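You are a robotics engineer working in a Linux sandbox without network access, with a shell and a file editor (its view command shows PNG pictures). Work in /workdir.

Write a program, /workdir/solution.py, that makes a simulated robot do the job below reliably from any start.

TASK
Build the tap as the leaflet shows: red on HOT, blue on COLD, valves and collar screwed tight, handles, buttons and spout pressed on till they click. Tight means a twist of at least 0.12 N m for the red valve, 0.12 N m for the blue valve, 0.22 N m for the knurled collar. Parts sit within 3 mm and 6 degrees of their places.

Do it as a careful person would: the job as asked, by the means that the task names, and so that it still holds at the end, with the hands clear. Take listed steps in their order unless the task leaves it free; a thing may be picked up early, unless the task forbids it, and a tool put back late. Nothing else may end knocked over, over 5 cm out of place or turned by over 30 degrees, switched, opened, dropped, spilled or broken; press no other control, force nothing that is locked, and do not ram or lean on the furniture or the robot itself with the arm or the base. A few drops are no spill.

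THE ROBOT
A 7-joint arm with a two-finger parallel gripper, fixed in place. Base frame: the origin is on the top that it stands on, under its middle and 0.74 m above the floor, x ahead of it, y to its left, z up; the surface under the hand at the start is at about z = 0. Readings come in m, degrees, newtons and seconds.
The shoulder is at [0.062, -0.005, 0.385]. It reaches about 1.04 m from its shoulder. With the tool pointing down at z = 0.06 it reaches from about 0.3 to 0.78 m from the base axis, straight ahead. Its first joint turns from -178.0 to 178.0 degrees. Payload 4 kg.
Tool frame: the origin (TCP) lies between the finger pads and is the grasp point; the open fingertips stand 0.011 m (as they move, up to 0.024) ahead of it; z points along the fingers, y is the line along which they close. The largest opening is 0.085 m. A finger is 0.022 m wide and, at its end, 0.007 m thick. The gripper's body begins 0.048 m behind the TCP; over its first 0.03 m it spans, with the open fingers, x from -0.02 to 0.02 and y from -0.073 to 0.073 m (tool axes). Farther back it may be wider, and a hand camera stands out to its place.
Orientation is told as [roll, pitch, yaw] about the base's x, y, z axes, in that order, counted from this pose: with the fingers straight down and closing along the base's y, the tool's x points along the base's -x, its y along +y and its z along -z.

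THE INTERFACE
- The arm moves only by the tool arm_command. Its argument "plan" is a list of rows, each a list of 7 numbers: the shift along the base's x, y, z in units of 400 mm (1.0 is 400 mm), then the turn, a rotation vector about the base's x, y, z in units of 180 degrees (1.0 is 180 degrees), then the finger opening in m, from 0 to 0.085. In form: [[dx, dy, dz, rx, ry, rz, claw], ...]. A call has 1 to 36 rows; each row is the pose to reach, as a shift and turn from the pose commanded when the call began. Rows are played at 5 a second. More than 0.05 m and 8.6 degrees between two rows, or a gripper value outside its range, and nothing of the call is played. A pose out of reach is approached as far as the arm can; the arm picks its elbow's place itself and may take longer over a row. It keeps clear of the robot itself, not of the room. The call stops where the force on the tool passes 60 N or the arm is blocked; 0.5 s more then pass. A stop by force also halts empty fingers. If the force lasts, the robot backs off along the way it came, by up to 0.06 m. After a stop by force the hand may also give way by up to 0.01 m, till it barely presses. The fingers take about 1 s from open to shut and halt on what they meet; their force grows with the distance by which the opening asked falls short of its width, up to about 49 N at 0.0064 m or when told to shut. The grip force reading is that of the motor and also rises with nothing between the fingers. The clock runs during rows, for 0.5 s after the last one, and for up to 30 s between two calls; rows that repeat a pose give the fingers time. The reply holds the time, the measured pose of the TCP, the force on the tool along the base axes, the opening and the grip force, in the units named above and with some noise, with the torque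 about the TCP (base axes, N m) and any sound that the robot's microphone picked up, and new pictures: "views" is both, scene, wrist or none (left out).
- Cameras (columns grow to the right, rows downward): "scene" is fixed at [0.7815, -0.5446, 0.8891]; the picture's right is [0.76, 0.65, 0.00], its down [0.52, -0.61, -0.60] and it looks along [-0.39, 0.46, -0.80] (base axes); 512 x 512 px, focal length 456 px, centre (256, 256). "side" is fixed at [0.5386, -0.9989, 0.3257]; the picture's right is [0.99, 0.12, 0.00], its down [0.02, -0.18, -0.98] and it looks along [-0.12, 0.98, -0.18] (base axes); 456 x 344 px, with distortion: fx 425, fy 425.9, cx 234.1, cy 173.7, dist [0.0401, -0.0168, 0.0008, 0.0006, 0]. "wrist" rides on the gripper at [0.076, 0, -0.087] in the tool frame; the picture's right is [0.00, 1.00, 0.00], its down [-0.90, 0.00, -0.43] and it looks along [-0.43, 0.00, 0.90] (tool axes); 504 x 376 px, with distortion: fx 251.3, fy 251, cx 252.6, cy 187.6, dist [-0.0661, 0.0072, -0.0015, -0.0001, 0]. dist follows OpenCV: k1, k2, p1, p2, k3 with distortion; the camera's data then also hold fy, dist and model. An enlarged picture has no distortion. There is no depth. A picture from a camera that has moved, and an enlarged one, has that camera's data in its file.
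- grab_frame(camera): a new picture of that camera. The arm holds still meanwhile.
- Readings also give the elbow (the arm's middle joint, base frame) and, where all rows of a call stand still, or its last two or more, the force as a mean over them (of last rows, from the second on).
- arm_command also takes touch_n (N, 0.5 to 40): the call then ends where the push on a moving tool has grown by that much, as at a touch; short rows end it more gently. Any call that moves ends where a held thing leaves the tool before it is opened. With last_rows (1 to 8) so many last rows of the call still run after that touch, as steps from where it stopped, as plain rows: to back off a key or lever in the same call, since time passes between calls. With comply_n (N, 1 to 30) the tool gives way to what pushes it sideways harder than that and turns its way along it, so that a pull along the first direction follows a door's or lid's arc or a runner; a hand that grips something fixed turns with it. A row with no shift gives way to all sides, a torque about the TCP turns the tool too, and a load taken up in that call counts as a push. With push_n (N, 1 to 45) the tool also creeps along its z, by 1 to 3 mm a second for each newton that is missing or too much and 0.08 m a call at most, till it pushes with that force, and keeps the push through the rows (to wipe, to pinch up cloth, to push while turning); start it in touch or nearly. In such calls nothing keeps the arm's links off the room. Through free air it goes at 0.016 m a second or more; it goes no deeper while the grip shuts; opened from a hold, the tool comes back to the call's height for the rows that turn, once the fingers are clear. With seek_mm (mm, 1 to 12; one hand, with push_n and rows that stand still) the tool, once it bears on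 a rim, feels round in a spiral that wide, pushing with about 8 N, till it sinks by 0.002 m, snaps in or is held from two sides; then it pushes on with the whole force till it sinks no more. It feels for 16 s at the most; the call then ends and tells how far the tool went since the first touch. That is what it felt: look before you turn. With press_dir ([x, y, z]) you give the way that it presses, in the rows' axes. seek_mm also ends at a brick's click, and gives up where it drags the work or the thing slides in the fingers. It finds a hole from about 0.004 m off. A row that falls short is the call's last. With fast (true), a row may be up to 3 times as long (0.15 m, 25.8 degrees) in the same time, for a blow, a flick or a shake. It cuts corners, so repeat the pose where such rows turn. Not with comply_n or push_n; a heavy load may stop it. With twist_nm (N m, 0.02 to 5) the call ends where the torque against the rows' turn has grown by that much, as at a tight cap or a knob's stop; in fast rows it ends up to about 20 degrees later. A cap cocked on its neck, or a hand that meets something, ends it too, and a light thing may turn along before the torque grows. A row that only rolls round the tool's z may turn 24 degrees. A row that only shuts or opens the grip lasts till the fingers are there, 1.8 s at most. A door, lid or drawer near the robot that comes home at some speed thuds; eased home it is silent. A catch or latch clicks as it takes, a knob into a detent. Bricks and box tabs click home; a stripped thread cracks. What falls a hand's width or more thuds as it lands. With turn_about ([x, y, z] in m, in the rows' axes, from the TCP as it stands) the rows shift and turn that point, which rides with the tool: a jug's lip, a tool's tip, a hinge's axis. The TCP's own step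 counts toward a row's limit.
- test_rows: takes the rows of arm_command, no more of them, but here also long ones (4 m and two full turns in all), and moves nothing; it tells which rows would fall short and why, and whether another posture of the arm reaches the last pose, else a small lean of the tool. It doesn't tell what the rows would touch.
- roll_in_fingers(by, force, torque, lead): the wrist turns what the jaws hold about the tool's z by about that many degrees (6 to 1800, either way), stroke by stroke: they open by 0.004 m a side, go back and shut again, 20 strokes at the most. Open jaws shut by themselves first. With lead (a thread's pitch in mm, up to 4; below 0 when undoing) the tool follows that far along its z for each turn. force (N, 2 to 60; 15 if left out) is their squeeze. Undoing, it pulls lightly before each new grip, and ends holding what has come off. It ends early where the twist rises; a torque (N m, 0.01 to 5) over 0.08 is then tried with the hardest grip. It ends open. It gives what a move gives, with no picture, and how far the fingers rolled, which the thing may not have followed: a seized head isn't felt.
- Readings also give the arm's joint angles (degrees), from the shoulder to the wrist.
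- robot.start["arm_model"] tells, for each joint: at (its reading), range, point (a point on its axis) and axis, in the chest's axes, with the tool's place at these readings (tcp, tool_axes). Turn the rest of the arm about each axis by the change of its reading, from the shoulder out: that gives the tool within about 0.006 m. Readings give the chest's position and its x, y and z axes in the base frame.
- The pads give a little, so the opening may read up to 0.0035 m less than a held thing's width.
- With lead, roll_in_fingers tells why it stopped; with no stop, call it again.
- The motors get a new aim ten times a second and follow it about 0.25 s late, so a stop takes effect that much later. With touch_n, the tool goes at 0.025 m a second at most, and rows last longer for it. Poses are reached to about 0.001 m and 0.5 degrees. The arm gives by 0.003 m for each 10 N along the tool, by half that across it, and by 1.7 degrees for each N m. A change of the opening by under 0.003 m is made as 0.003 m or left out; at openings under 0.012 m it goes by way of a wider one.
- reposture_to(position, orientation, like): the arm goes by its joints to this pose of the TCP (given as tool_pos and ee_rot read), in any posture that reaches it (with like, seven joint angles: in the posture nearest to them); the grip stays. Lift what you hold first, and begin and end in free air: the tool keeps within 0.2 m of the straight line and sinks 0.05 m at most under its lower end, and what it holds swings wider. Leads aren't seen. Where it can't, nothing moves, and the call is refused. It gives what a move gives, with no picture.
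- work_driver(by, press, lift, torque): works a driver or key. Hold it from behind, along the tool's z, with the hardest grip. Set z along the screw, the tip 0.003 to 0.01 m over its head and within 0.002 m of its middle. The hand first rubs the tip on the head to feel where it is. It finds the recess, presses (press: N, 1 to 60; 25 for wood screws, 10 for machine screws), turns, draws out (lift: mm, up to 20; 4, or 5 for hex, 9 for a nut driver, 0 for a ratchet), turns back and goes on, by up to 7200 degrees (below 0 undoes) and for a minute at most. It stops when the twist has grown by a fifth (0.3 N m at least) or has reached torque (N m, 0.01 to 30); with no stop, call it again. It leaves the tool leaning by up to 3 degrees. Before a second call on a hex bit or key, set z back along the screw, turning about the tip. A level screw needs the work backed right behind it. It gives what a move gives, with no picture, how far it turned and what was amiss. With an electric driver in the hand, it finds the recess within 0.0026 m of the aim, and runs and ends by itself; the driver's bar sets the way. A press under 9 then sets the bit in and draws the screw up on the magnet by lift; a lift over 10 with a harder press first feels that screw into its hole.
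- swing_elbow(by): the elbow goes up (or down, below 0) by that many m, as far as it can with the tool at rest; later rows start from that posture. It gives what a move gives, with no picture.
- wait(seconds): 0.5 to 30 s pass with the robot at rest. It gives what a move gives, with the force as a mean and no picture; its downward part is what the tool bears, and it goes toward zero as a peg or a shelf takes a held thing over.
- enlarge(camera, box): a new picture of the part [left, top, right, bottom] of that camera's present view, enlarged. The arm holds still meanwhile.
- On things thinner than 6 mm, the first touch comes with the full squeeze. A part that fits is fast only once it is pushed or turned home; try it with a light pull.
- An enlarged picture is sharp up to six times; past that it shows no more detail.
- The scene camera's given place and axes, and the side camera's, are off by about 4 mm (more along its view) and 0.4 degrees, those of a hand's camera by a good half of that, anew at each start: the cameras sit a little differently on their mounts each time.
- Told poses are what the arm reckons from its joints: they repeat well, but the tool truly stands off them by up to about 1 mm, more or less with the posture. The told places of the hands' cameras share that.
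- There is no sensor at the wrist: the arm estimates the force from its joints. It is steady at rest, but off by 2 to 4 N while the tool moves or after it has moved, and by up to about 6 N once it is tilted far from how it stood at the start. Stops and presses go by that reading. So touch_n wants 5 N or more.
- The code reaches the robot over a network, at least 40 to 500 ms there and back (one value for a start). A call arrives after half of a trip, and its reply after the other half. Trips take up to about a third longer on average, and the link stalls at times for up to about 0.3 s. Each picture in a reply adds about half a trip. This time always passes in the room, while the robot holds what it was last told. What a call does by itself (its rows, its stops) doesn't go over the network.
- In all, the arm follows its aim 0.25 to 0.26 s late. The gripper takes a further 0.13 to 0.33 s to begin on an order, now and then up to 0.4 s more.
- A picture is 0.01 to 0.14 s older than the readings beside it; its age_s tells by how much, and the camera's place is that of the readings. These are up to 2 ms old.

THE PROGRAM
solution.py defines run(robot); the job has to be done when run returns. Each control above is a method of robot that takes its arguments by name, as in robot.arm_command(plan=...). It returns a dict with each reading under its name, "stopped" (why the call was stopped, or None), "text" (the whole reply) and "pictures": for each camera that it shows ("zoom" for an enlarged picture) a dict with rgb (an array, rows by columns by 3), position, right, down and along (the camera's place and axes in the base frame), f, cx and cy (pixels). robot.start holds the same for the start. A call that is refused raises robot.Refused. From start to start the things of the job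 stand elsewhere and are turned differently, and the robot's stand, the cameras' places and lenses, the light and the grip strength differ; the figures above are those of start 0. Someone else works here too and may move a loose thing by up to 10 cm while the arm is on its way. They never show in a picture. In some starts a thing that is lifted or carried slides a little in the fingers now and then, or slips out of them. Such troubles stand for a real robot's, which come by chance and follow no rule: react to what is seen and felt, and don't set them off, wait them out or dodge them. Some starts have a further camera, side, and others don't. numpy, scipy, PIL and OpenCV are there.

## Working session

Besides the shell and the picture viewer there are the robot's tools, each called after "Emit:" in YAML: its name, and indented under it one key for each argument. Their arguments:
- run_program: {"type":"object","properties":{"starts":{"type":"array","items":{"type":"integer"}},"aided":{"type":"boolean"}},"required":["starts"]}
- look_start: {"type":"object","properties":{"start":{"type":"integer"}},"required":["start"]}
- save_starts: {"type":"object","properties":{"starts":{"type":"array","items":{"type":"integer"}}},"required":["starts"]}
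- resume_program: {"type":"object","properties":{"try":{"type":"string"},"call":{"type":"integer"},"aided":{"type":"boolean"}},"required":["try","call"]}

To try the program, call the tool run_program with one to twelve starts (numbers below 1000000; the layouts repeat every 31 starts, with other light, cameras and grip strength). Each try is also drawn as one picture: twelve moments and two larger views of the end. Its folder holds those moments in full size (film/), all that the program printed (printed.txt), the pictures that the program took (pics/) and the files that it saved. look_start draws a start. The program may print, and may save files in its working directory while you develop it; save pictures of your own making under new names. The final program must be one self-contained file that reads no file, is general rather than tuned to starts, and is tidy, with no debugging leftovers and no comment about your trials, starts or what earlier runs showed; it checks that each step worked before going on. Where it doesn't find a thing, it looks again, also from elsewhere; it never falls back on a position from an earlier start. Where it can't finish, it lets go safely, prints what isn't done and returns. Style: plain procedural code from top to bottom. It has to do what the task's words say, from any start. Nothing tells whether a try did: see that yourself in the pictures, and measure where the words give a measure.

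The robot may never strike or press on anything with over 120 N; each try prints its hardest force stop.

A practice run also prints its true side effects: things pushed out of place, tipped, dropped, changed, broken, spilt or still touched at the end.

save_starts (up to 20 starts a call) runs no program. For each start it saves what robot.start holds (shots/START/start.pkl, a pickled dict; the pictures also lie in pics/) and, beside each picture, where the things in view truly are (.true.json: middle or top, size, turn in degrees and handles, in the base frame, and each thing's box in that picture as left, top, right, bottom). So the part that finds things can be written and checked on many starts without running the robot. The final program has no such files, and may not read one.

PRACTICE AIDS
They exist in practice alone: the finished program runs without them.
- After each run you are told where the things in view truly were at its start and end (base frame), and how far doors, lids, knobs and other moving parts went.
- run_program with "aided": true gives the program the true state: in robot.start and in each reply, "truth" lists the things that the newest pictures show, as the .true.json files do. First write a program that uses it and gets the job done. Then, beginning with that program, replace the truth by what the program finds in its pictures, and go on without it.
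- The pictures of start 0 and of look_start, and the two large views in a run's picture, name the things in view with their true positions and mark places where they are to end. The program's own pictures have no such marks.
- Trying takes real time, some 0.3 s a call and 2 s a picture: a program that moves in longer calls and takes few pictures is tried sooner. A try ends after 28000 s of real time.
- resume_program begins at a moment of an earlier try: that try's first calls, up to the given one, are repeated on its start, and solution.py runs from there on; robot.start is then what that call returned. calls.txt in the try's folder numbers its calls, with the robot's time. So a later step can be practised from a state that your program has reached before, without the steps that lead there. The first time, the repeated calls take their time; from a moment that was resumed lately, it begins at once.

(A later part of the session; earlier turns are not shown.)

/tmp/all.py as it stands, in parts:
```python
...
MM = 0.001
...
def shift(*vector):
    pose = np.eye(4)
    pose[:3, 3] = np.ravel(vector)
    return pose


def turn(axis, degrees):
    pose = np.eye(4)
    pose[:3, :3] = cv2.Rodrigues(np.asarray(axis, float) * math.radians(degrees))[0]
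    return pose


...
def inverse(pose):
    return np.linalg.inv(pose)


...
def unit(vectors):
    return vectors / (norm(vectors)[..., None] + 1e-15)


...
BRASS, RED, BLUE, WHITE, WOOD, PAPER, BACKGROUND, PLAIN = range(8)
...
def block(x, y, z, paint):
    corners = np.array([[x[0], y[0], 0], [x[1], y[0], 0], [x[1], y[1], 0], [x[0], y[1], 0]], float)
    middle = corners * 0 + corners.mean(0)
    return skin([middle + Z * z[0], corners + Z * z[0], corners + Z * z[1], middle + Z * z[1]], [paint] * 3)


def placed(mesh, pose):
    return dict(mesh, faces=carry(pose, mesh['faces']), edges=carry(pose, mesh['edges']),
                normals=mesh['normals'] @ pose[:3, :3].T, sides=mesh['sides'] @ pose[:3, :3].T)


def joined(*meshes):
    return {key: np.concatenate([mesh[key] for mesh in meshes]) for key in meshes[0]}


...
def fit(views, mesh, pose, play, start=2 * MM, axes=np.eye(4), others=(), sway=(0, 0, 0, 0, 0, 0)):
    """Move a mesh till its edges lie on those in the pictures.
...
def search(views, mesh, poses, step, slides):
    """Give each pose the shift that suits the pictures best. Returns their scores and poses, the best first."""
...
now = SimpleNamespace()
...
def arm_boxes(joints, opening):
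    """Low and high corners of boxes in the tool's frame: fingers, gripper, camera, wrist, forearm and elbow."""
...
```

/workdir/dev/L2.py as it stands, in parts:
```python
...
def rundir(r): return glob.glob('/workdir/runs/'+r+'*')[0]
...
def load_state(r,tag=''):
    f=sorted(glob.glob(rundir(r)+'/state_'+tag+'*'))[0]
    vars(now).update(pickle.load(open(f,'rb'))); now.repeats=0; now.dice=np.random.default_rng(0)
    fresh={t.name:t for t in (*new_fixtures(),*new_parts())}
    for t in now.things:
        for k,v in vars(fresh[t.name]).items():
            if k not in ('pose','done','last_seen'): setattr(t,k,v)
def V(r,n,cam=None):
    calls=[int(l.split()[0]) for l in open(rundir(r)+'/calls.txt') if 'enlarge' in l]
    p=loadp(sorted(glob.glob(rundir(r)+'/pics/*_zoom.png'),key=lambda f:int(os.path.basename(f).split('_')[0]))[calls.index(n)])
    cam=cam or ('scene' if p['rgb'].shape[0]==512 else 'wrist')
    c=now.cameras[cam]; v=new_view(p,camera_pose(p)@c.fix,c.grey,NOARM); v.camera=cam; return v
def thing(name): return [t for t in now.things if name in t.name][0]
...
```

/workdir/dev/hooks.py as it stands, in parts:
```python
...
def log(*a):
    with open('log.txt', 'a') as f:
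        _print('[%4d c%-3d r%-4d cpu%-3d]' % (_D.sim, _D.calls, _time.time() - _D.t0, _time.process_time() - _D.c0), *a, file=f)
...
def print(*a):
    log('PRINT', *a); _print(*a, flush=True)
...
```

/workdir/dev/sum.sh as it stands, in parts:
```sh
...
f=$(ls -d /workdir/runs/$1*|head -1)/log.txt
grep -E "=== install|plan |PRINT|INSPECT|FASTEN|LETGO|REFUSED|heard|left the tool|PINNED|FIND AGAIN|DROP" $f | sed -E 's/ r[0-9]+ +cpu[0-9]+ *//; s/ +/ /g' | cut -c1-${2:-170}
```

```bash
cd /workdir; cut -c1-250 runs/054_start143/log.txt; echo; grep -H "FASTEN\|push_n\|LETGO\|INSPECT" runs/05[0-3]*/log.txt | grep -B3 -A1 "FASTEN .* button" | sed -E 's/ r[0-9]+ +cpu[0-9]+ *//; s/ +/ /g; s/J \[[^]]*\]//; s/runs.//; s/.log.txt//' | grep "FASTEN .* button" | awk '{print $0}' | cut -c1-140 | head -80
```

```text
[ 805 c332 r388  cpu0  ]    . arm_c 12 (-89.7 0.6 149.9 | yaw -56.4 tilt 0.3) w0.0 F [-8.  -0.6 31.2] J [  1  33   2 119  -2  28 -99] {'push_n': 30, 'press_dir': [0, 0, -1]} >> heard: snap
[ 808 c333 r390  cpu0  ]    . arm_c 12 (-89.7 0.6 149.8 | yaw -56.4 tilt 0.4) w0.0 F [-11.4  -0.6  45.1] J [  1  33   2 119  -2  28 -99] {'push_n': 45, 'press_dir': [0, 0, -1]} 
[ 811 c334 r392  cpu0  ]    . arm_c 12 (-89.7 0.6 149.8 | yaw -56.4 tilt 0.4) w0.0 F [-11.3  -0.7  45.2] J [  1  33   2 119  -2  28 -99] {'push_n': 45, 'press_dir': [0, 0, -1]} 
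[ 813 c335 r393  cpu0  ]    . arm_c 4 (-89.7 0.6 149.7 | yaw -56.4 tilt 0.4) w0.0 F [-12.4  -0.7  49.9] J [  1  33   2 119  -2  27 -99] {'touch_n': 12} 
[ 814 c336 r394  cpu0  ]    . arm_c 1 (-90.6 -0.7 157.9 | yaw -56.4 tilt 0.2) w0.0 F [0.  0.8 0.9] J [  1  32   2 119  -2  29 -99]  
[ 815 c337 r395  cpu0  ]    . arm_c 1 (-90.2 -0.5 158.0 | yaw -56.4 tilt 0.1) w50.0 F [-0.2 -0.3  0.4] J [  1  32   2 119  -2  29 -99]  
[ 815 c338 r395  cpu0  ]       look [1.5 0.1 0. ] [-0.14  0.01 -0.  ]

050_start105:[ 609 c258] FASTEN red button on HOT True (-90.2 -0.2 112.4 | yaw 0.8 tilt 0.3)
050_start105:[ 655 c288] FASTEN blue button on COLD True (90.5 0.2 112.3 | yaw 0.9 tilt 0.1)
050_start28:[1187 c467] FASTEN red button on HOT True (-90.0 0.2 112.1 | yaw -0.2 tilt 0.4)
050_start28:[1227 c495] FASTEN blue button on COLD True (90.3 -0.1 111.7 | yaw 1.0 tilt 0.1)
051_start105:[ 579 c246] FASTEN red button on HOT True (-90.3 0.0 110.8 | yaw 0.9 tilt 0.2)
051_start105:[ 627 c276] FASTEN blue button on COLD True (90.7 -0.6 111.1 | yaw 1.0 tilt 3.4)
051_start136:[ 648 c242] FASTEN red button on HOT True (-90.0 -0.2 111.1 | yaw -2.3 tilt 0.4)
051_start136:[ 703 c273] FASTEN blue button on COLD True (90.4 -0.0 111.2 | yaw 1.9 tilt 0.1)
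051_start28:[1277 c484] FASTEN red button on HOT True (-89.8 0.8 111.2 | yaw -0.0 tilt 0.3)
051_start28:[1318 c512] FASTEN blue button on COLD True (90.3 -0.2 111.3 | yaw -0.1 tilt 0.2)
051_start59:[1532 c560] FASTEN red button on HOT True (-90.0 -0.2 110.6 | yaw -1.2 tilt 0.2)
051_start59:[1569 c588] FASTEN blue button on COLD True (90.4 -0.4 110.6 | yaw -0.2 tilt 0.2)
052_start124:[ 780 c318] FASTEN red button on HOT True (-90.2 -0.1 110.6 | yaw -2.3 tilt 0.3)
052_start124:[ 829 c345] FASTEN blue button on COLD True (89.8 -0.4 110.6 | yaw 0.8 tilt 0.4)
052_start125:[ 715 c297] FASTEN red button on HOT True (-90.4 0.4 110.5 | yaw -0.6 tilt 0.1)
052_start125:[ 759 c328] FASTEN blue button on COLD True (89.9 0.2 110.7 | yaw 1.9 tilt 0.4)
052_start126:[ 684 c263] FASTEN red button on HOT True (-89.7 -0.2 110.4 | yaw 178.9 tilt 0.1)
052_start126:[ 725 c290] FASTEN blue button on COLD True (90.3 -0.0 110.7 | yaw -1.9 tilt 0.2)
052_start127:[ 765 c334] FASTEN red button on HOT True (-89.5 -0.6 110.5 | yaw -1.5 tilt 0.2)
052_start127:[ 808 c363] FASTEN blue button on COLD True (90.3 -0.0 110.3 | yaw -2.2 tilt 0.2)
052_start128:[1253 c456] FASTEN red button on HOT True (-90.2 0.2 110.4 | yaw -178.5 tilt 0.4)
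052_start128:[1299 c487] FASTEN blue button on COLD True (90.2 -0.1 110.7 | yaw -1.8 tilt 0.4)
052_start129:[ 671 c261] FASTEN red button on HOT True (-90.4 -0.1 110.2 | yaw -178.1 tilt 0.2)
052_start129:[ 711 c290] FASTEN blue button on COLD True (90.0 -0.1 110.2 | yaw 1.9 tilt 0.2)
052_start130:[ 636 c271] FASTEN red button on HOT True (-90.1 -0.2 110.4 | yaw 1.9 tilt 0.2)
052_start130:[ 682 c300] FASTEN blue button on COLD True (90.2 -0.1 110.2 | yaw 1.9 tilt 0.1)
052_start131:[ 715 c260] FASTEN red button on HOT True (-89.5 -0.5 110.1 | yaw 0.1 tilt 0.1)
052_start131:[ 796 c295] FASTEN blue button on COLD True (89.7 0.2 110.1 | yaw -0.0 tilt 0.1)
052_start132:[ 629 c282] FASTEN red button on HOT True (-89.9 -0.1 110.6 | yaw 178.6 tilt 0.0)
052_start132:[ 727 c339] FASTEN blue button on COLD True (89.8 -0.6 110.7 | yaw 0.3 tilt 0.4)
052_start133:[ 668 c273] FASTEN red button on HOT True (-90.0 -0.3 110.4 | yaw -1.0 tilt 0.3)
052_start133:[ 705 c300] FASTEN blue button on COLD True (89.8 0.3 110.6 | yaw 3.0 tilt 0.2)
052_start134:[ 646 c278] FASTEN red button on HOT True (-90.3 0.2 110.7 | yaw -179.9 tilt 0.2)
052_start134:[ 690 c307] FASTEN blue button on COLD True (90.5 0.7 110.6 | yaw 0.9 tilt 0.2)
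052_start135:[ 832 c301] FASTEN red button on HOT True (-90.3 -0.1 110.5 | yaw -1.2 tilt 0.2)
052_start135:[ 905 c337] FASTEN blue button on COLD True (90.0 -0.5 110.7 | yaw 0.8 tilt 0.2)
053_start137:[ 588 c259] FASTEN red button on HOT True (-90.1 0.2 110.6 | yaw -2.6 tilt 0.2)
053_start137:[ 632 c287] FASTEN blue button on COLD True (89.9 -0.2 110.6 | yaw 1.9 tilt 0.2)
053_start138:[ 696 c312] FASTEN red button on HOT True (-90.1 0.1 110.4 | yaw -3.2 tilt 0.2)
053_start138:[ 735 c341] FASTEN blue button on COLD True (90.2 0.4 110.2 | yaw 0.7 tilt 0.3)
053_start139:[ 645 c263] FASTEN red button on HOT True (-90.2 -0.3 110.8 | yaw -0.3 tilt 0.2)
053_start139:[ 707 c297] FASTEN blue button on COLD True (90.1 0.4 110.9 | yaw -1.3 tilt 0.2)
053_start140:[ 725 c275] FASTEN red button on HOT True (-89.6 0.0 110.6 | yaw -178.0 tilt 0.2)
053_start140:[ 800 c309] FASTEN blue button on COLD True (90.2 -0.3 110.6 | yaw -0.8 tilt 0.2)
053_start141:[ 671 c252] FASTEN red button on HOT True (-89.7 -0.1 110.2 | yaw -2.1 tilt 0.2)
053_start141:[ 727 c281] FASTEN blue button on COLD True (90.5 -0.2 110.0 | yaw 1.7 tilt 0.2)
053_start142:[ 625 c248] FASTEN red button on HOT True (-89.8 0.2 110.3 | yaw 0.1 tilt 0.2)
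053_start142:[ 690 c283] FASTEN blue button on COLD True (90.0 -0.3 110.4 | yaw -0.5 tilt 0.3)
053_start143:[ 801 c333] FASTEN red button on HOT True (-89.7 -0.2 111.9 | yaw -0.4 tilt 0.1)
053_start143:[ 853 c364] FASTEN blue button on COLD True (89.6 -0.1 110.4 | yaw 0.7 tilt 0.4)
053_start144:[ 662 c307] FASTEN red button on HOT True (-90.0 0.6 110.0 | yaw -176.2 tilt 5.1)
053_start144:[ 703 c338] FASTEN blue button on COLD True (90.4 0.2 110.1 | yaw -2.1 tilt 0.1)
053_start145:[ 943 c376] FASTEN red button on HOT True (-89.6 -0.3 110.5 | yaw 2.1 tilt 0.1)
053_start145:[ 987 c403] FASTEN blue button on COLD True (90.0 -0.4 110.6 | yaw -1.1 tilt 0.3)
053_start146:[ 693 c313] FASTEN red button on HOT True (-90.3 0.1 110.7 | yaw 179.8 tilt 0.2)
053_start146:[ 729 c340] FASTEN blue button on COLD True (89.2 0.0 110.6 | yaw -2.2 tilt 0.4)
053_start147:[ 823 c359] FASTEN red button on HOT True (-90.1 0.2 110.6 | yaw -178.8 tilt 0.1)
053_start147:[ 899 c402] FASTEN blue button on COLD True (89.6 0.2 110.5 | yaw -3.1 tilt 0.6)
053_start148:[ 678 c306] FASTEN red button on HOT True (-90.3 0.1 110.3 | yaw -0.0 tilt 0.5)
053_start148:[ 721 c334] FASTEN blue button on COLD True (89.0 0.1 110.3 | yaw 0.3 tilt 0.3)
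```

```bash
cd /workdir; grep -E "camera (wrist|scene)" runs/053_start143/log.txt runs/053_start148/log.txt runs/052_start128/log.txt | cut -c1-220; grep -c "cannot be made out" runs/05[1-3]*/log.txt | grep -v ":0"; python - <<'E'
from PIL import Image
import glob,re
fs=['/workdir/runs/053_start143/fit_%03d.jpg'%i for i in (185,187,193)]
for r in ('053_start148','052_start128','052_start132'):
    L=open('/workdir/runs/%s/log.txt'%r).read().split('\n')
    for i,l in enumerate(L):
        if 'cannot be made out' in l:
            m=[re.search(r'fit #(\d+)',x) for x in L[i-4:i]]; m=[int(x[1]) for x in m if x]
            print(r,l[:120],m); print('\n'.join(L[i-5:i]))
            fs.append('/workdir/runs/%s/fit_%03d.jpg'%(r,m[0]-1))
ims=[Image.open(f) for f in fs[:6]]
w,h=ims[0].size
M=Image.new('RGB',(3*w,2*h))
for k,i in enumerate(ims): M.paste(i,((k%3)*w,(k//3)*h))
M.save('/tmp/a.png')
E
```

```text
runs/053_start143/log.txt:[  37 c26  r47   cpu6  ]   camera wrist [-1.0119 -0.9849  1.1705] [-0.19    0.072   0.1493] tap [ 0.5009 -0.0643  0.    ] -45.132435725138265 [0. 0. 1.]
runs/053_start143/log.txt:[  37 c28  r52   cpu7  ]   camera scene [-3.6349  3.6717  6.3885] [ 0.3385 -0.5024  0.4596] tap [ 0.5009 -0.0643  0.    ] -45.132435725138265 [0. 0. 1.]
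runs/053_start148/log.txt:[  60 c27  r118  cpu26 ]   camera wrist [-0.3416  0.7497 -5.9698] [-0.2806 -0.0873 -0.1336] tap [0.3105 0.5008 0.    ] -90.03621086343954 [0. 0. 1.]
runs/053_start148/log.txt:[  60 c29  r121  cpu26 ]   camera scene [ 1.3046 -1.7025 -1.7474] [ 0.0469 -0.1259 -0.0879] tap [0.3105 0.5008 0.    ] -90.03621086343954 [0. 0. 1.]
runs/052_start128/log.txt:[  36 c26  r54   cpu8  ]   camera wrist [-1.913  0.486 -3.026] [0.1585 0.0248 0.0603] tap [0.3982 0.2092 0.    ] 0.0951224850136948 [0. 0. 1.]
runs/052_start128/log.txt:[  36 c28  r59   cpu9  ]   camera scene [-4.0555  2.258   3.1426] [ 0.0999  0.1115 -0.1278] tap [0.3982 0.2092 0.    ] 0.0951224850136948 [0. 0. 1.]
runs/052_start128/log.txt:1
runs/052_start132/log.txt:1
runs/053_start143/log.txt:3
runs/053_start148/log.txt:1
053_start148 [ 660 c291 r593  cpu91 ] PRINT red button on HOT: it cannot be made out between the fingers [196, 198]
[ 660 c290 r592  cpu90 ]   hold before [ 5.1 -0.  30.9] [-0.24   0.002 -0.971]
[ 660 c291 r592  cpu90 ]       look [-1.9 -0.6 -1.5] [-0.35 -0.18 -0.01]
[ 660 c291 r592  cpu90 ]       fit #196 c291 edges 0.25 moved [-0.6  1.2  0.1] [-0.6  0.7 -0. ]
[ 660 c291 r593  cpu91 ]       fit #198 c291 edges 0.16 moved [-0.6  0.5 -1.8] [ 1.6  3.2 -0.3]
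[ 660 c291 r593  cpu91 ]   hold [ 5.1 -0.  30.9] [-0.24   0.002 -0.971]
052_start128 [1279 c473 r1412 cpu389] PRINT blue button on COLD: it cannot be made out between the fingers [346, 348]
[1279 c472 r1411 cpu389]   hold before [-5.4  0.  31.2] [ 0.261 -0.001 -0.965]
[1279 c473 r1411 cpu389]       look [-1.2  1.1  1.3] [-0.21 -0.1  -0.  ]
[1279 c473 r1411 cpu389]       fit #346 c473 edges 0.20 moved [-0.2  0.7 -0.2] [-0.2 -0.4 -0. ]
[1279 c473 r1412 cpu389]       fit #348 c473 edges 0.27 moved [-0.3 -0.3 -1.1] [ 0.3 -0.1  0.1]
[1279 c473 r1412 cpu389]   hold [-5.4  0.  31.2] [ 0.261 -0.001 -0.965]
052_start132 [ 152 c92  r380  cpu66 ] PRINT red valve on HOT: it cannot be made out between the fingers [60, 62]
[ 152 c91  r378  cpu66 ]   hold before [27.3  0.  34.3] [-0.862  0.001 -0.507]
[ 152 c92  r378  cpu66 ]       look [ 1.7 -0.4  2.3] [0.1  0.27 0.4 ]
[ 152 c92  r379  cpu66 ]       fit #60 c92 edges 0.27 moved [-0.1 -0.4 -3.2] [ 1.2 -0.  -0. ]
[ 152 c92  r380  cpu66 ]       fit #62 c92 edges 0.25 moved [-0.1 -0.  -0.2] [3.8 0.9 0.1]
[ 152 c92  r380  cpu66 ]   hold [27.3  0.  34.3] [-0.862  0.001 -0.507]
```

View /tmp/a.png

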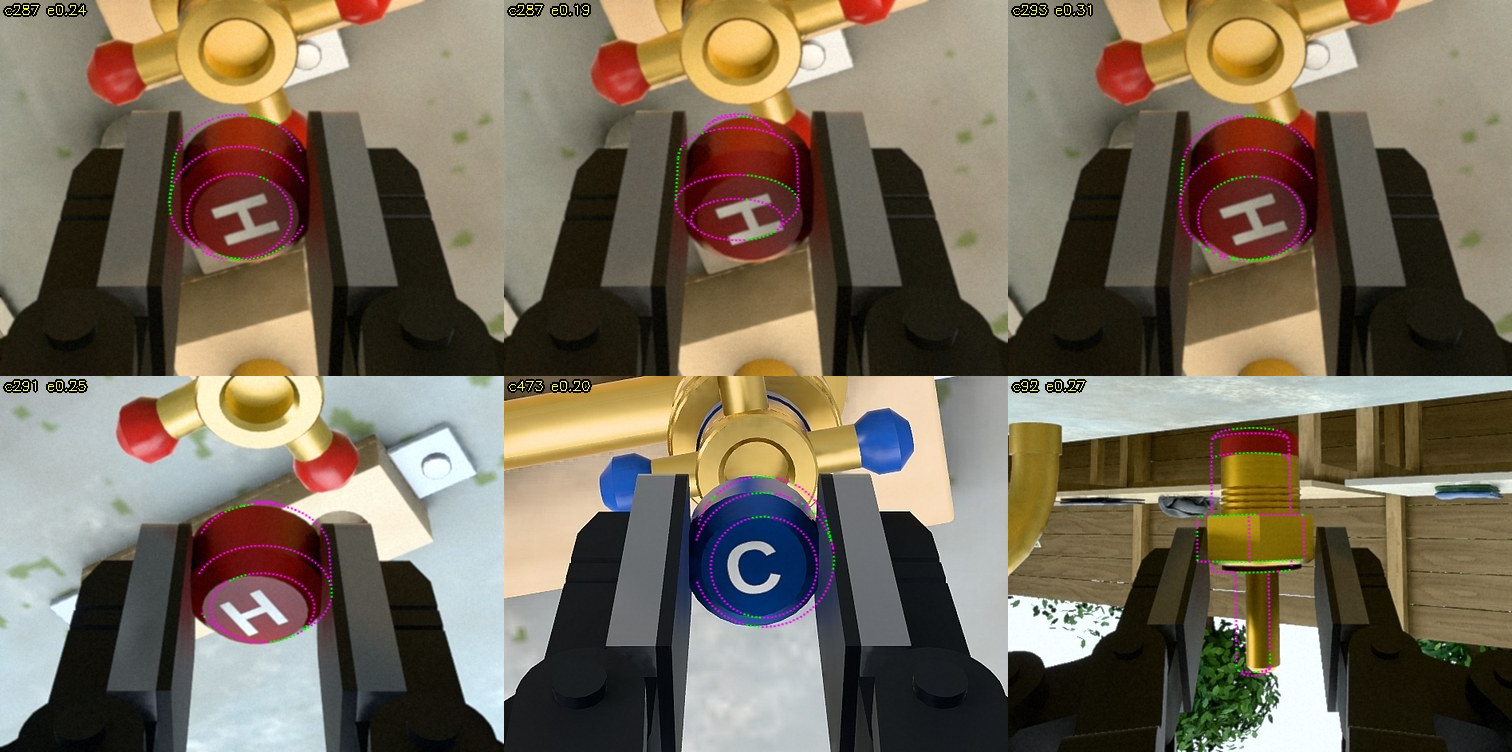

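```bash
cd /workdir; python - <<'E'
import re,glob,numpy as np
np.set_printoptions(precision=2,suppress=True)
for d in sorted(glob.glob('runs/05[23]*/log.txt')):
    L=open(d).read().split('\n')
    a=np.array([[float(x) for x in re.findall(r'-?\d+\.?\d*',l.split('look')[1])] for l in L if 'look [' in l])
    h=np.array([[float(x) for x in re.findall(r'-?\d+\.?\d*',l.split('hold')[1])][:3] for l in L if re.search(r'\]   hold \[',l)])
    cam=[l.split('camera wrist')[1][:60] for l in L if 'camera wrist' in l][0]
    print(d[5:17],'mean',a.mean(0),'sd',a.std(0),'hold y med %.1f'%np.median(h[:,1]),cam)
E
```

```text
052_start124 mean [ 0.11  1.2   0.73 -0.01  0.03  0.  ] sd [0.8  0.63 0.39 0.05 0.05 0.04] hold y med -0.1  [-0.3572 -2.5852  1.5714] [ 0.0218  0.1558 -0.1566] tap [ 0
052_start125 mean [ 0.39 -0.69 -0.04 -0.05 -0.11 -0.02] sd [0.7  0.5  0.34 0.08 0.06 0.04] hold y med 0.4  [ 1.6449  0.4046 -2.7104] [0.2678 0.1047 0.1666] tap [0.399
052_start126 mean [-1.72 -0.79 -0.44  0.05 -0.01 -0.05] sd [0.86 0.77 0.62 0.05 0.06 0.04] hold y med -0.2  [-1.5223 -0.9265 -0.1407] [-0.0349  0.2014  0.0383] tap [0.
052_start127 mean [ 0.53 -1.42 -0.64 -0.02 -0.02 -0.05] sd [0.66 0.71 0.36 0.04 0.04 0.03] hold y med 0.1  [ 1.2568 -4.7759 -1.9764] [ 0.1362 -0.1511  0.1089] tap [0.
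052_start128 mean [ 0.15  1.07  0.98 -0.14 -0.01  0.04] sd [0.93 0.63 0.35 0.07 0.09 0.05] hold y med -0.7  [-1.913  0.486 -3.026] [0.1585 0.0248 0.0603] tap [0.3982 0
052_start129 mean [-1.09 -0.71 -0.81  0.03 -0.06 -0.05] sd [0.77 0.39 0.32 0.04 0.06 0.03] hold y med -0.3  [-1.1392  0.3443  3.0756] [ 0.0251  0.0678 -0.094 ] tap [0.
052_start130 mean [ 0.58  0.2   0.3   0.04 -0.11 -0.08] sd [0.66 0.63 0.45 0.12 0.09 0.06] hold y med -0.1  [-2.0554 -1.7773 -1.5526] [-0.2497  0.1511 -0.5089] tap [ 0
052_start131 mean [ 0.05 -1.38 -0.69 -0.05  0.07 -0.02] sd [0.73 0.83 0.5  0.05 0.05 0.04] hold y med 0.6  [ 0.2586  1.9304 -1.853 ] [-0.2645 -0.0427 -0.0611] tap [0.
052_start132 mean [ 0.09  1.51  1.05 -0.09  0.11  0.07] sd [0.73 0.63 0.38 0.08 0.08 0.07] hold y med 0.7  [ 3.1312  0.8944 -1.8554] [ 0.3562 -0.4661  0.3485] tap [0.
052_start133 mean [ 1.7   1.13  0.51  0.16  0.06 -0.02] sd [0.82 0.94 0.66 0.06 0.07 0.04] hold y med 0.3  [-0.3956 -1.5795  1.0872] [-0.0339 -0.0232  0.0025] tap [ 0
052_start134 mean [-0.27  1.65  0.6   0.19  0.07 -0.02] sd [0.84 0.97 0.6  0.1  0.07 0.07] hold y med 0.5  [ 0.4196 -1.7978  1.5271] [-0.1332  0.1827 -0.3603] tap [ 0
052_start135 mean [ 1.24 -0.62 -0.27  0.02  0.08  0.06] sd [0.47 1.24 2.01 0.13 0.07 0.05] hold y med 0.6  [-0.2248  0.2191  2.9093] [ 0.0667 -0.0846  0.104 ] tap [0.
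053_start137 mean [ 1.19  0.28 -0.1   0.03  0.04 -0.03] sd [0.82 0.8  0.55 0.05 0.04 0.03] hold y med 0.5  [ 2.1986 -0.4097 -0.8444] [ 0.2082 -0.1651 -0.2186] tap [ 0
053_start138 mean [-0.61 -0.41 -0.4   0.06  0.01  0.01] sd [0.76 0.66 0.48 0.06 0.05 0.03] hold y med 0.1  [0.5381 0.8579 3.074 ] [ 0.0887 -0.1206  0.5878] tap [0.489
053_start139 mean [ 0.26 -1.03 -0.15 -0.07  0.09  0.05] sd [0.66 0.64 0.75 0.09 0.09 0.05] hold y med -0.1  [ 0.6181 -1.3273  0.2737] [-0.0317  0.0247  0.4372] tap [0.
053_start140 mean [-0.58 -1.17 -0.59  0.01  0.08  0.  ] sd [0.83 0.57 0.39 0.08 0.05 0.04] hold y med 0.3  [-1.0731  1.6668  3.241 ] [ 0.1019 -0.0172 -0.0057] tap [0.
053_start141 mean [-1.28  0.91  0.58  0.01  0.05 -0.  ] sd [0.78 0.7  0.48 0.06 0.04 0.04] hold y med -0.2  [ 0.1251  2.0302 -0.2882] [-0.0293 -0.2124 -0.0719] tap [0.
053_start142 mean [ 0.3   1.32  0.76 -0.02  0.04  0.04] sd [1.19 0.74 0.41 0.04 0.05 0.03] hold y med -0.2  [-2.7881 -0.4546  2.6783] [-0.2491  0.0409  0.2227] tap [0.
053_start143 mean [ 1.3   1.18  0.6  -0.06 -0.06 -0.04] sd [1.02 0.92 0.77 0.11 0.06 0.05] hold y med 0.0  [-1.0119 -0.9849  1.1705] [-0.19    0.072   0.1493] tap [ 0
053_start144 mean [-0.97  1.25  0.46 -0.    0.09 -0.02] sd [0.74 0.68 0.53 0.06 0.06 0.06] hold y med -0.5  [ 1.3896  0.1814 -4.6891] [ 0.0313 -0.2303  0.2771] tap [0.
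053_start145 mean [-0.71 -1.76 -1.    0.02  0.04 -0.03] sd [0.79 0.52 0.37 0.04 0.04 0.04] hold y med -0.5  [-0.5055 -1.2129 -4.5293] [ 0.1004 -0.2623  0.1413] tap [0.
053_start146 mean [ 0.39  1.36  0.87 -0.    0.01  0.01] sd [0.78 0.59 0.42 0.04 0.04 0.04] hold y med 0.2  [ 1.5319 -2.1124  0.0841] [-0.0165 -0.0663  0.0137] tap [0.
053_start147 mean [ 0.23 -1.74 -0.69  0.01 -0.17 -0.09] sd [1.06 0.79 0.53 0.12 0.09 0.06] hold y med 0.0  [ 0.3242  1.51   -0.1005] [ 0.1084 -0.0173  0.0294] tap [ 0
053_start148 mean [-0.64 -1.01 -0.4  -0.2  -0.07  0.01] sd [0.76 0.51 0.38 0.1  0.08 0.05] hold y med -0.4  [-0.3416  0.7497 -5.9698] [-0.2806 -0.0873 -0.1336] tap [0.
```

```bash
cd /workdir; grep -E "look \[|   \. " runs/053_start143/log.txt | sed -E 's/ r[0-9]+ +cpu[0-9]+ *//; s/ +/ /g; s/F \[[^]]*\]//' | sed -n '5,75p' | cut -c1-150; cat runs/053_start143/pics/315_zoom.json; echo; cat start0/pics/000_wrist.json
```

```text
[ 10 c10 ] look [ 1.3 -0.3 0.1] [-0.05 0.01 -0.01]
[ 10 c11 ] look [ 1.3 -0.3 0.1] [-0.05 0. -0.01]
[ 19 c12 ] . repos 0 (-0.7 0.7 159.6 | yaw 36.6 tilt 0.2) w85.0  J [ -8 37 0 106 0 37 0] 
[ 20 c13 ] . arm_c 1 (0.4 0.2 160.0 | yaw 36.6 tilt 0.2) w85.0  J [ -8 37 0 105 0 37 0] 
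[ 20 c14 ] look [2.1 1.9 1.4] [-0.15 -0.12 -0.08]
[ 20 c15 ] look [2.1 2. 1.4] [-0.16 -0.11 -0.08]
[ 20 c16 ] look [2.1 2. 1.4] [-0.15 -0.11 -0.08]
[ 28 c17 ] . repos 0 (-1.1 0.7 159.7 | yaw 156.6 tilt 0.1) w85.0  J [ -8 37 1 106 -1 37 121] 
[ 29 c18 ] . arm_c 1 (0.0 0.2 160.2 | yaw 156.5 tilt 0.1) w85.0  J [ -8 37 1 106 -1 37 121] 
[ 29 c19 ] look [-0.6 1.2 0.8] [ 0.08 -0.03 -0.07]
[ 29 c20 ] look [-0.6 1.1 0.9] [ 0.08 -0.04 -0.08]
[ 29 c21 ] look [-0.6 1.2 0.8] [ 0.08 -0.03 -0.07]
[ 36 c22 ] . repos 0 (-6.3 50.6 146.8 | yaw 97.0 tilt 30.1) w85.0  J [10 55 0 78 21 72 32] 
[ 37 c23 ] . arm_c 1 (-5.3 49.6 146.9 | yaw 97.0 tilt 30.0) w85.0  J [10 55 0 78 21 72 32] 
[ 37 c24 ] look [0.7 1.5 1.2] [-0.05 -0.13 -0.14]
[ 37 c25 ] look [0.6 1.5 1.3] [-0.05 -0.13 -0.14]
[ 37 c26 ] look [0.6 1.5 1.3] [-0.05 -0.13 -0.14]
[ 56 c44 ] . repos 0 (70.3 196.7 292.8 | yaw 47.4 tilt 0.1) w85.0  J [ 2 50 0 50 0 80 0] 
[ 57 c45 ] . arm_c 1 (70.9 195.4 293.3 | yaw 47.4 tilt 0.2) w85.0  J [ 2 50 0 50 0 80 1] 
[ 57 c46 ] look [1.7 1.9 1. ] [-0.05 -0.1 -0.1 ]
[ 74 c49 ] . arm_c 1 (70.8 195.5 293.1 | yaw 47.4 tilt 0.2) w62.5  J [ 2 50 0 50 0 80 1] 
[ 79 c50 ] . repos 0 (88.5 -73.1 121.3 | yaw 104.4 tilt 0.2) w62.5  J [-23 45 -1 98 1 36 80] 
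[ 80 c51 ] . arm_c 2 (89.1 -73.7 80.9 | yaw 104.4 tilt 0.2) w62.5  J [-23 50 -1 99 2 32 80] 
[ 80 c52 ] look [0.7 2.3 0.8] [-0.02 -0.09 -0.04]
[ 82 c53 ] . arm_c 1 (91.3 -74.9 56.1 | yaw 104.4 tilt 0.1) w62.5  J [-23 53 -1 98 2 29 80] 
[ 83 c54 ] . arm_c 1 (90.6 -74.9 55.8 | yaw 104.4 tilt 0.2) w62.5  J [-23 53 -1 98 2 29 80] 
[ 85 c55 ] . arm_c 6 (90.0 -74.3 25.6 | yaw 104.4 tilt 0.2) w62.5  J [-23 56 -1 98 2 26 80] {'touch_n': 12} 
[ 87 c56 ] . arm_c 1 (90.1 -74.2 26.1 | yaw 104.4 tilt 0.1) w56.0  J [-23 56 -1 98 2 26 80] 
[ 88 c57 ] . arm_c 3 (89.6 -74.6 80.9 | yaw 104.4 tilt 0.1) w56.0  J [-23 50 -2 98 2 32 79] 
[ 90 c58 ] . repos 0 (148.4 -281.0 81.4 | yaw 74.7 tilt 0.2) w56.0  J [-47 51 -1 94 1 35 75] 
[ 91 c59 ] . arm_c 1 (148.2 -280.9 81.0 | yaw 74.8 tilt 0.2) w56.0  J [-47 51 -1 94 1 34 75] 
[ 91 c60 ] look [1. 2. 1.] [-0.04 -0.11 -0.05]
[ 93 c61 ] . arm_c 2 (148.4 -281.3 40.5 | yaw 74.2 tilt 0.2) w56.0  J [-48 56 -1 94 1 30 75] 
[ 96 c62 ] . arm_c 10 (148.5 -281.5 26.0 | yaw 74.2 tilt 0.2) w56.0  J [-48 58 -1 94 1 29 75] {'touch_n': 6} >> stopped in row 10: the force on the to
[ 97 c63 ] . arm_c 1 (148.5 -281.5 26.0 | yaw 74.2 tilt 0.2) w72.0  J [-48 58 -1 94 1 29 75] 
[ 99 c64 ] . arm_c 3 (147.5 -281.9 80.8 | yaw 74.2 tilt 0.2) w72.0  J [-48 51 -2 95 2 34 75] 
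[ 100 c65 ] . arm_c 1 (148.1 -281.8 80.9 | yaw 74.2 tilt 0.2) w84.8  J [-48 51 -2 94 2 34 75] 
[ 105 c66 ] . repos 0 (188.3 -275.0 166.3 | yaw -1.1 tilt 0.1) w84.8  J [-46 46 1 84 -1 50 1] 
[ 106 c67 ] . arm_c 1 (187.6 -275.9 166.6 | yaw -1.0 tilt 0.1) w84.8  J [-46 46 1 84 -1 50 1] 
[ 106 c68 ] look [2.3 1.1 0.4] [-0.14 -0.06 0.01]
[ 113 c69 ] . repos 0 (151.5 -236.2 166.4 | yaw 88.9 tilt 0.2) w84.8  J [-42 42 -1 92 1 45 85] 
[ 114 c70 ] . arm_c 1 (150.8 -236.9 166.6 | yaw 88.8 tilt 0.2) w84.8  J [-42 42 -1 92 1 45 85] 
[ 114 c71 ] look [1.2 2.4 0.8] [ 0.03 -0.08 -0.08]
[ 124 c72 ] . arm_c 1 (150.8 -236.7 166.6 | yaw 89.2 tilt 0.2) w44.5  J [-42 42 -1 92 1 45 85] 
[ 129 c73 ] . repos 0 (163.2 -277.4 82.7 | yaw -15.6 tilt 30.1) w44.5  J [-49 72 2 48 -7 89 -9] 
[ 130 c74 ] . arm_c 1 (162.7 -278.5 82.9 | yaw -15.6 tilt 30.0) w44.5  J [-49 72 2 48 -7 89 -9] 
[ 130 c75 ] look [ 2.1 0.7 -0.1] [-0.15 -0.07 -0.01]
[ 132 c76 ] . arm_c 1 (162.8 -278.6 57.7 | yaw -16.2 tilt 29.8) w44.5  J [-49 75 2 48 -7 87 -9] 
[ 134 c77 ] . arm_c 6 (163.2 -278.3 28.2 | yaw -16.2 tilt 29.8) w44.5  J [-49 78 2 47 -7 85 -9] {'touch_n': 12} 
[ 136 c78 ] . arm_c 1 (163.3 -278.2 28.6 | yaw -16.2 tilt 29.7) w27.5  J [-49 78 2 47 -7 85 -9] 
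[ 137 c79 ] . arm_c 3 (163.2 -278.6 83.5 | yaw -16.2 tilt 29.7) w27.5  J [-49 72 2 49 -7 88 -9] 
[ 149 c80 ] . arm_c 2 (163.6 -279.2 123.3 | yaw -16.2 tilt 29.7) w27.5  J [-50 69 1 49 -6 92 -10] 
[ 159 c81 ] . repos 0 (287.1 -451.1 135.7 | yaw 24.4 tilt 32.0) w27.5  J [-48 56 1 78 47 39 -8] 
[ 162 c82 ] . repos 0 (317.1 -368.1 151.4 | yaw 60.7 tilt 35.2) w27.5  J [-48 50 0 93 73 13 -6] 
[ 164 c83 ] . repos 0 (215.6 -216.9 141.1 | yaw 97.6 tilt 29.0) w27.5  J [-47 44 1 108 100 -15 -6] 
[ 167 c84 ] . repos 0 (62.8 -97.2 117.7 | yaw 107.0 tilt 36.5) w27.5  J [-47 47 1 117 104 -38 -4] 
[ 169 c85 ] . repos 0 (-85.7 -15.0 180.9 | yaw 104.3 tilt 60.1) w27.5  J [-47 51 0 126 108 -60 -4] 
[ 170 c86 ] . arm_c 2 (-85.2 -15.9 140.4 | yaw 104.4 tilt 60.2) w27.5  J [-47 58 -1 125 106 -59 2] 
[ 170 c87 ] look [ 0.1 1.9 -0.5] [-0.13 -0.12 0.02]
[ 170 c88 ] look [ 0.3 1.8 -0.7] [-0.12 -0.11 0.02]
[ 172 c89 ] . arm_c 1 (-85.0 -14.4 114.5 | yaw 105.6 tilt 60.1) w27.5  J [-48 62 -2 124 103 -57 6] 
[ 175 c90 ] . arm_c 11 (-85.2 -15.1 95.9 | yaw 105.7 tilt 60.2) w27.5  J [-48 65 -2 122 102 -57 9] {'touch_n': 10} 
[ 176 c91 ] . arm_c 1 (-85.2 -15.1 95.9 | yaw 105.6 tilt 60.2) w27.5  J [-48 65 -2 122 102 -57 9] 
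[ 177 c92 ] . arm_c 1 (-85.2 -15.0 96.0 | yaw 106.2 tilt 59.8) w43.6  J [-48 65 -2 123 102 -56 9] 
[ 178 c93 ] . arm_c 3 (-85.2 -15.2 140.9 | yaw 106.2 tilt 59.7) w43.6  J [-48 58 -2 125 105 -58 4] 
[ 180 c94 ] . arm_c 1 (-85.1 -15.2 140.6 | yaw 106.2 tilt 59.8) w50.4  J [-48 58 -2 125 105 -58 4] 
[ 181 c95 ] . arm_c 2 (-85.3 -15.1 220.8 | yaw 106.3 tilt 59.6) w50.4  J [-47 44 -1 128 110 -62 -8] 
[ 185 c96 ] . repos 0 (84.7 -12.6 155.8 | yaw 109.4 tilt 31.1) w50.4  J [-24 38 0 123 56 -16 26] 
[ 189 c97 ] . repos 0 (-91.0 0.7 161.1 | yaw 106.3 tilt 0.3) w50.4  J [ -1 32 -1 119 2 29 60] 
[ 190 c98 ] . arm_c 1 (-90.1 0.0 160.8 | yaw 106.2 tilt 0.3) w50.4  J [ -1 32 -1 119 2 30 60] 
[ 190 c99 ] look [0.5 2.4 0.8] [ 0.04 -0.13 -0.09]
{"position": [0.6571, -0.1888, 0.2165], "right": [-0.9893, 0.1457, -0.0009], "down": [0.1311, 0.8927, 0.4312], "along": [0.0637, 0.4265, -0.9022], "f": 845.0, "cx": 246.6, "cy": 186.6, "age_s": 0.045}
{"position": [0.4657, -0.0581, 0.3675], "right": [-0.0014, 1.0, -0.0005], "down": [0.9021, 0.0015, 0.4316], "along": [0.4316, 0.0002, -0.9021], "f": 251.3, "cx": 252.6, "cy": 187.6, "fy": 251.0, "dist": [-0.0661, 0.0072, -0.0015, -0.0001, 0], "model": "radial", "age_s": 0.096}
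```

```bash
cd /workdir; cat > /tmp/h1.py <<'E'
exec(open('/workdir/dev/L2.py').read())
import collections
num=lambda s:[float(x) for x in re.findall(r'-?\d+\.?\d*',s)]
out=[]
for d in sys.argv[1:]:
    load_state(d,'00')
    L=open(rundir(d)+'/log.txt').read().split('\n'); part=None
    for i,l in enumerate(L):
        if '=== install' in l: part=thing(l.split('install ')[1])
        if '   . ' in l and ' w' in l: width=float(re.search(r' w([\d.]+) ',l)[1])*MM
        if 'hold before' in l and part.kind in ('button','shroud','liner','collar'):
            h=num(l.split('before')[1]); m=num(L[i+1].split('look')[1]); n=int(re.search(r' c(\d+)',L[i+1])[1])
            v=V(d,n,'wrist'); c=now.cameras['wrist']
            M=shift(np.array(m[:3])*MM)@turn(np.array(m[3:]),1)
            tool=v.pose@inverse(M)@inverse(c.mount@c.fix)
            v.arm=placed(joined(*[block(*b.T,PLAIN) for b in arm_boxes(np.zeros(7),width)[:9]/MM]),tool)
            z=unit(np.array(h[3:6])); x=unit(np.cross(Y,z)); H=shift(np.array(h[:3])*MM); H[:3,:3]=np.c_[x,np.cross(z,x),z]
            res=[]
            for ys,py in (((0,),.3),((0,),.7),((0,),1.2),((0,-1,1),.3),((0,-1,1),.5)):
                best=max((fit([v],part.mesh,tool@shift(0,y*MM,0)@H,[2*MM,py*MM,MM,1,2,1],2*MM,tool) for y in ys),key=lambda r:r[1])
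                res+= [best[1],(inverse(tool)@best[0])[1,3]/MM]
            out.append(res)
            r=np.array(res)
            if np.ptp(r[::2])>0.08 or r[::2].min()<0.45: print(d,n,part.kind,np.round(r[::2],2),np.round(r[1::2],1),flush=True)
a=np.array(out); print(len(a),'mean',a[:,::2].mean(0),'min',a[:,::2].min(0))
E
(python /tmp/h1.py 053_start143 053_start148 052_start128 052_start132 053_start137 053_start144 > /tmp/o1.txt 2>&1 &); python /tmp/h1.py 053_start145 053_start147 052_start131 052_start134 052_start135 052_start125; sleep 5; cat /tmp/o1.txt
```

```text
053_start147 270 shroud [0.47 0.69 0.69 0.69 0.69] [-0.6 -1.4 -1.4 -1.4 -1.4]
053_start147 385 button [0.58 0.66 0.67 0.66 0.67] [0.8 1.1 1.2 1.1 1.2]
053_start147 419 liner [0.5  0.66 0.66 0.66 0.66] [1.  1.4 1.4 1.4 1.4]
36 mean [0.671  0.6952 0.6957 0.6952 0.6973] min [0.4692 0.5792 0.5782 0.5791 0.5798]
053_start143 287 button [0.22 0.65 0.65 0.65 0.65] [0.4 1.4 1.5 1.4 1.5]
053_start143 290 button [0.19 0.64 0.65 0.64 0.64] [0.3 1.6 1.6 1.5 1.6]
053_start143 293 button [0.2  0.64 0.64 0.65 0.64] [0.3 1.5 1.5 1.4 1.4]
053_start148 291 button [0.14 0.65 0.65 0.64 0.65] [-0.3 -1.6 -1.8 -1.5 -1.6]
053_start148 294 button [0.3  0.65 0.64 0.65 0.65] [-0.6 -1.2 -1.3 -1.2 -1.1]
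052_start128 444 button [0.62 0.73 0.74 0.74 0.73] [-0.8 -1.1 -1.2 -1.2 -1.2]
052_start128 473 button [0.19 0.85 0.85 0.85 0.86] [-0.1 -1.7 -1.8 -1.7 -1.7]
052_start128 476 button [0.18 0.86 0.85 0.85 0.85] [-0.1 -1.6 -1.7 -1.6 -1.6]
052_start132 270 button [0.3  0.67 0.66 0.66 0.67] [0.6 1.5 1.5 1.4 1.5]
052_start132 305 button [0.51 0.63 0.64 0.64 0.63] [0.8 1.1 1.1 1.1 1.2]
053_start137 247 button [0.5  0.61 0.62 0.62 0.62] [-0.6 -1.  -1.1 -1.1 -1.1]
053_start137 276 button [0.34 0.69 0.69 0.69 0.69] [0.4 1.3 1.3 1.3 1.3]
45 mean [0.5875 0.6996 0.7007 0.6999 0.7024] min [0.1436 0.5696 0.5772 0.5679 0.5777]
```

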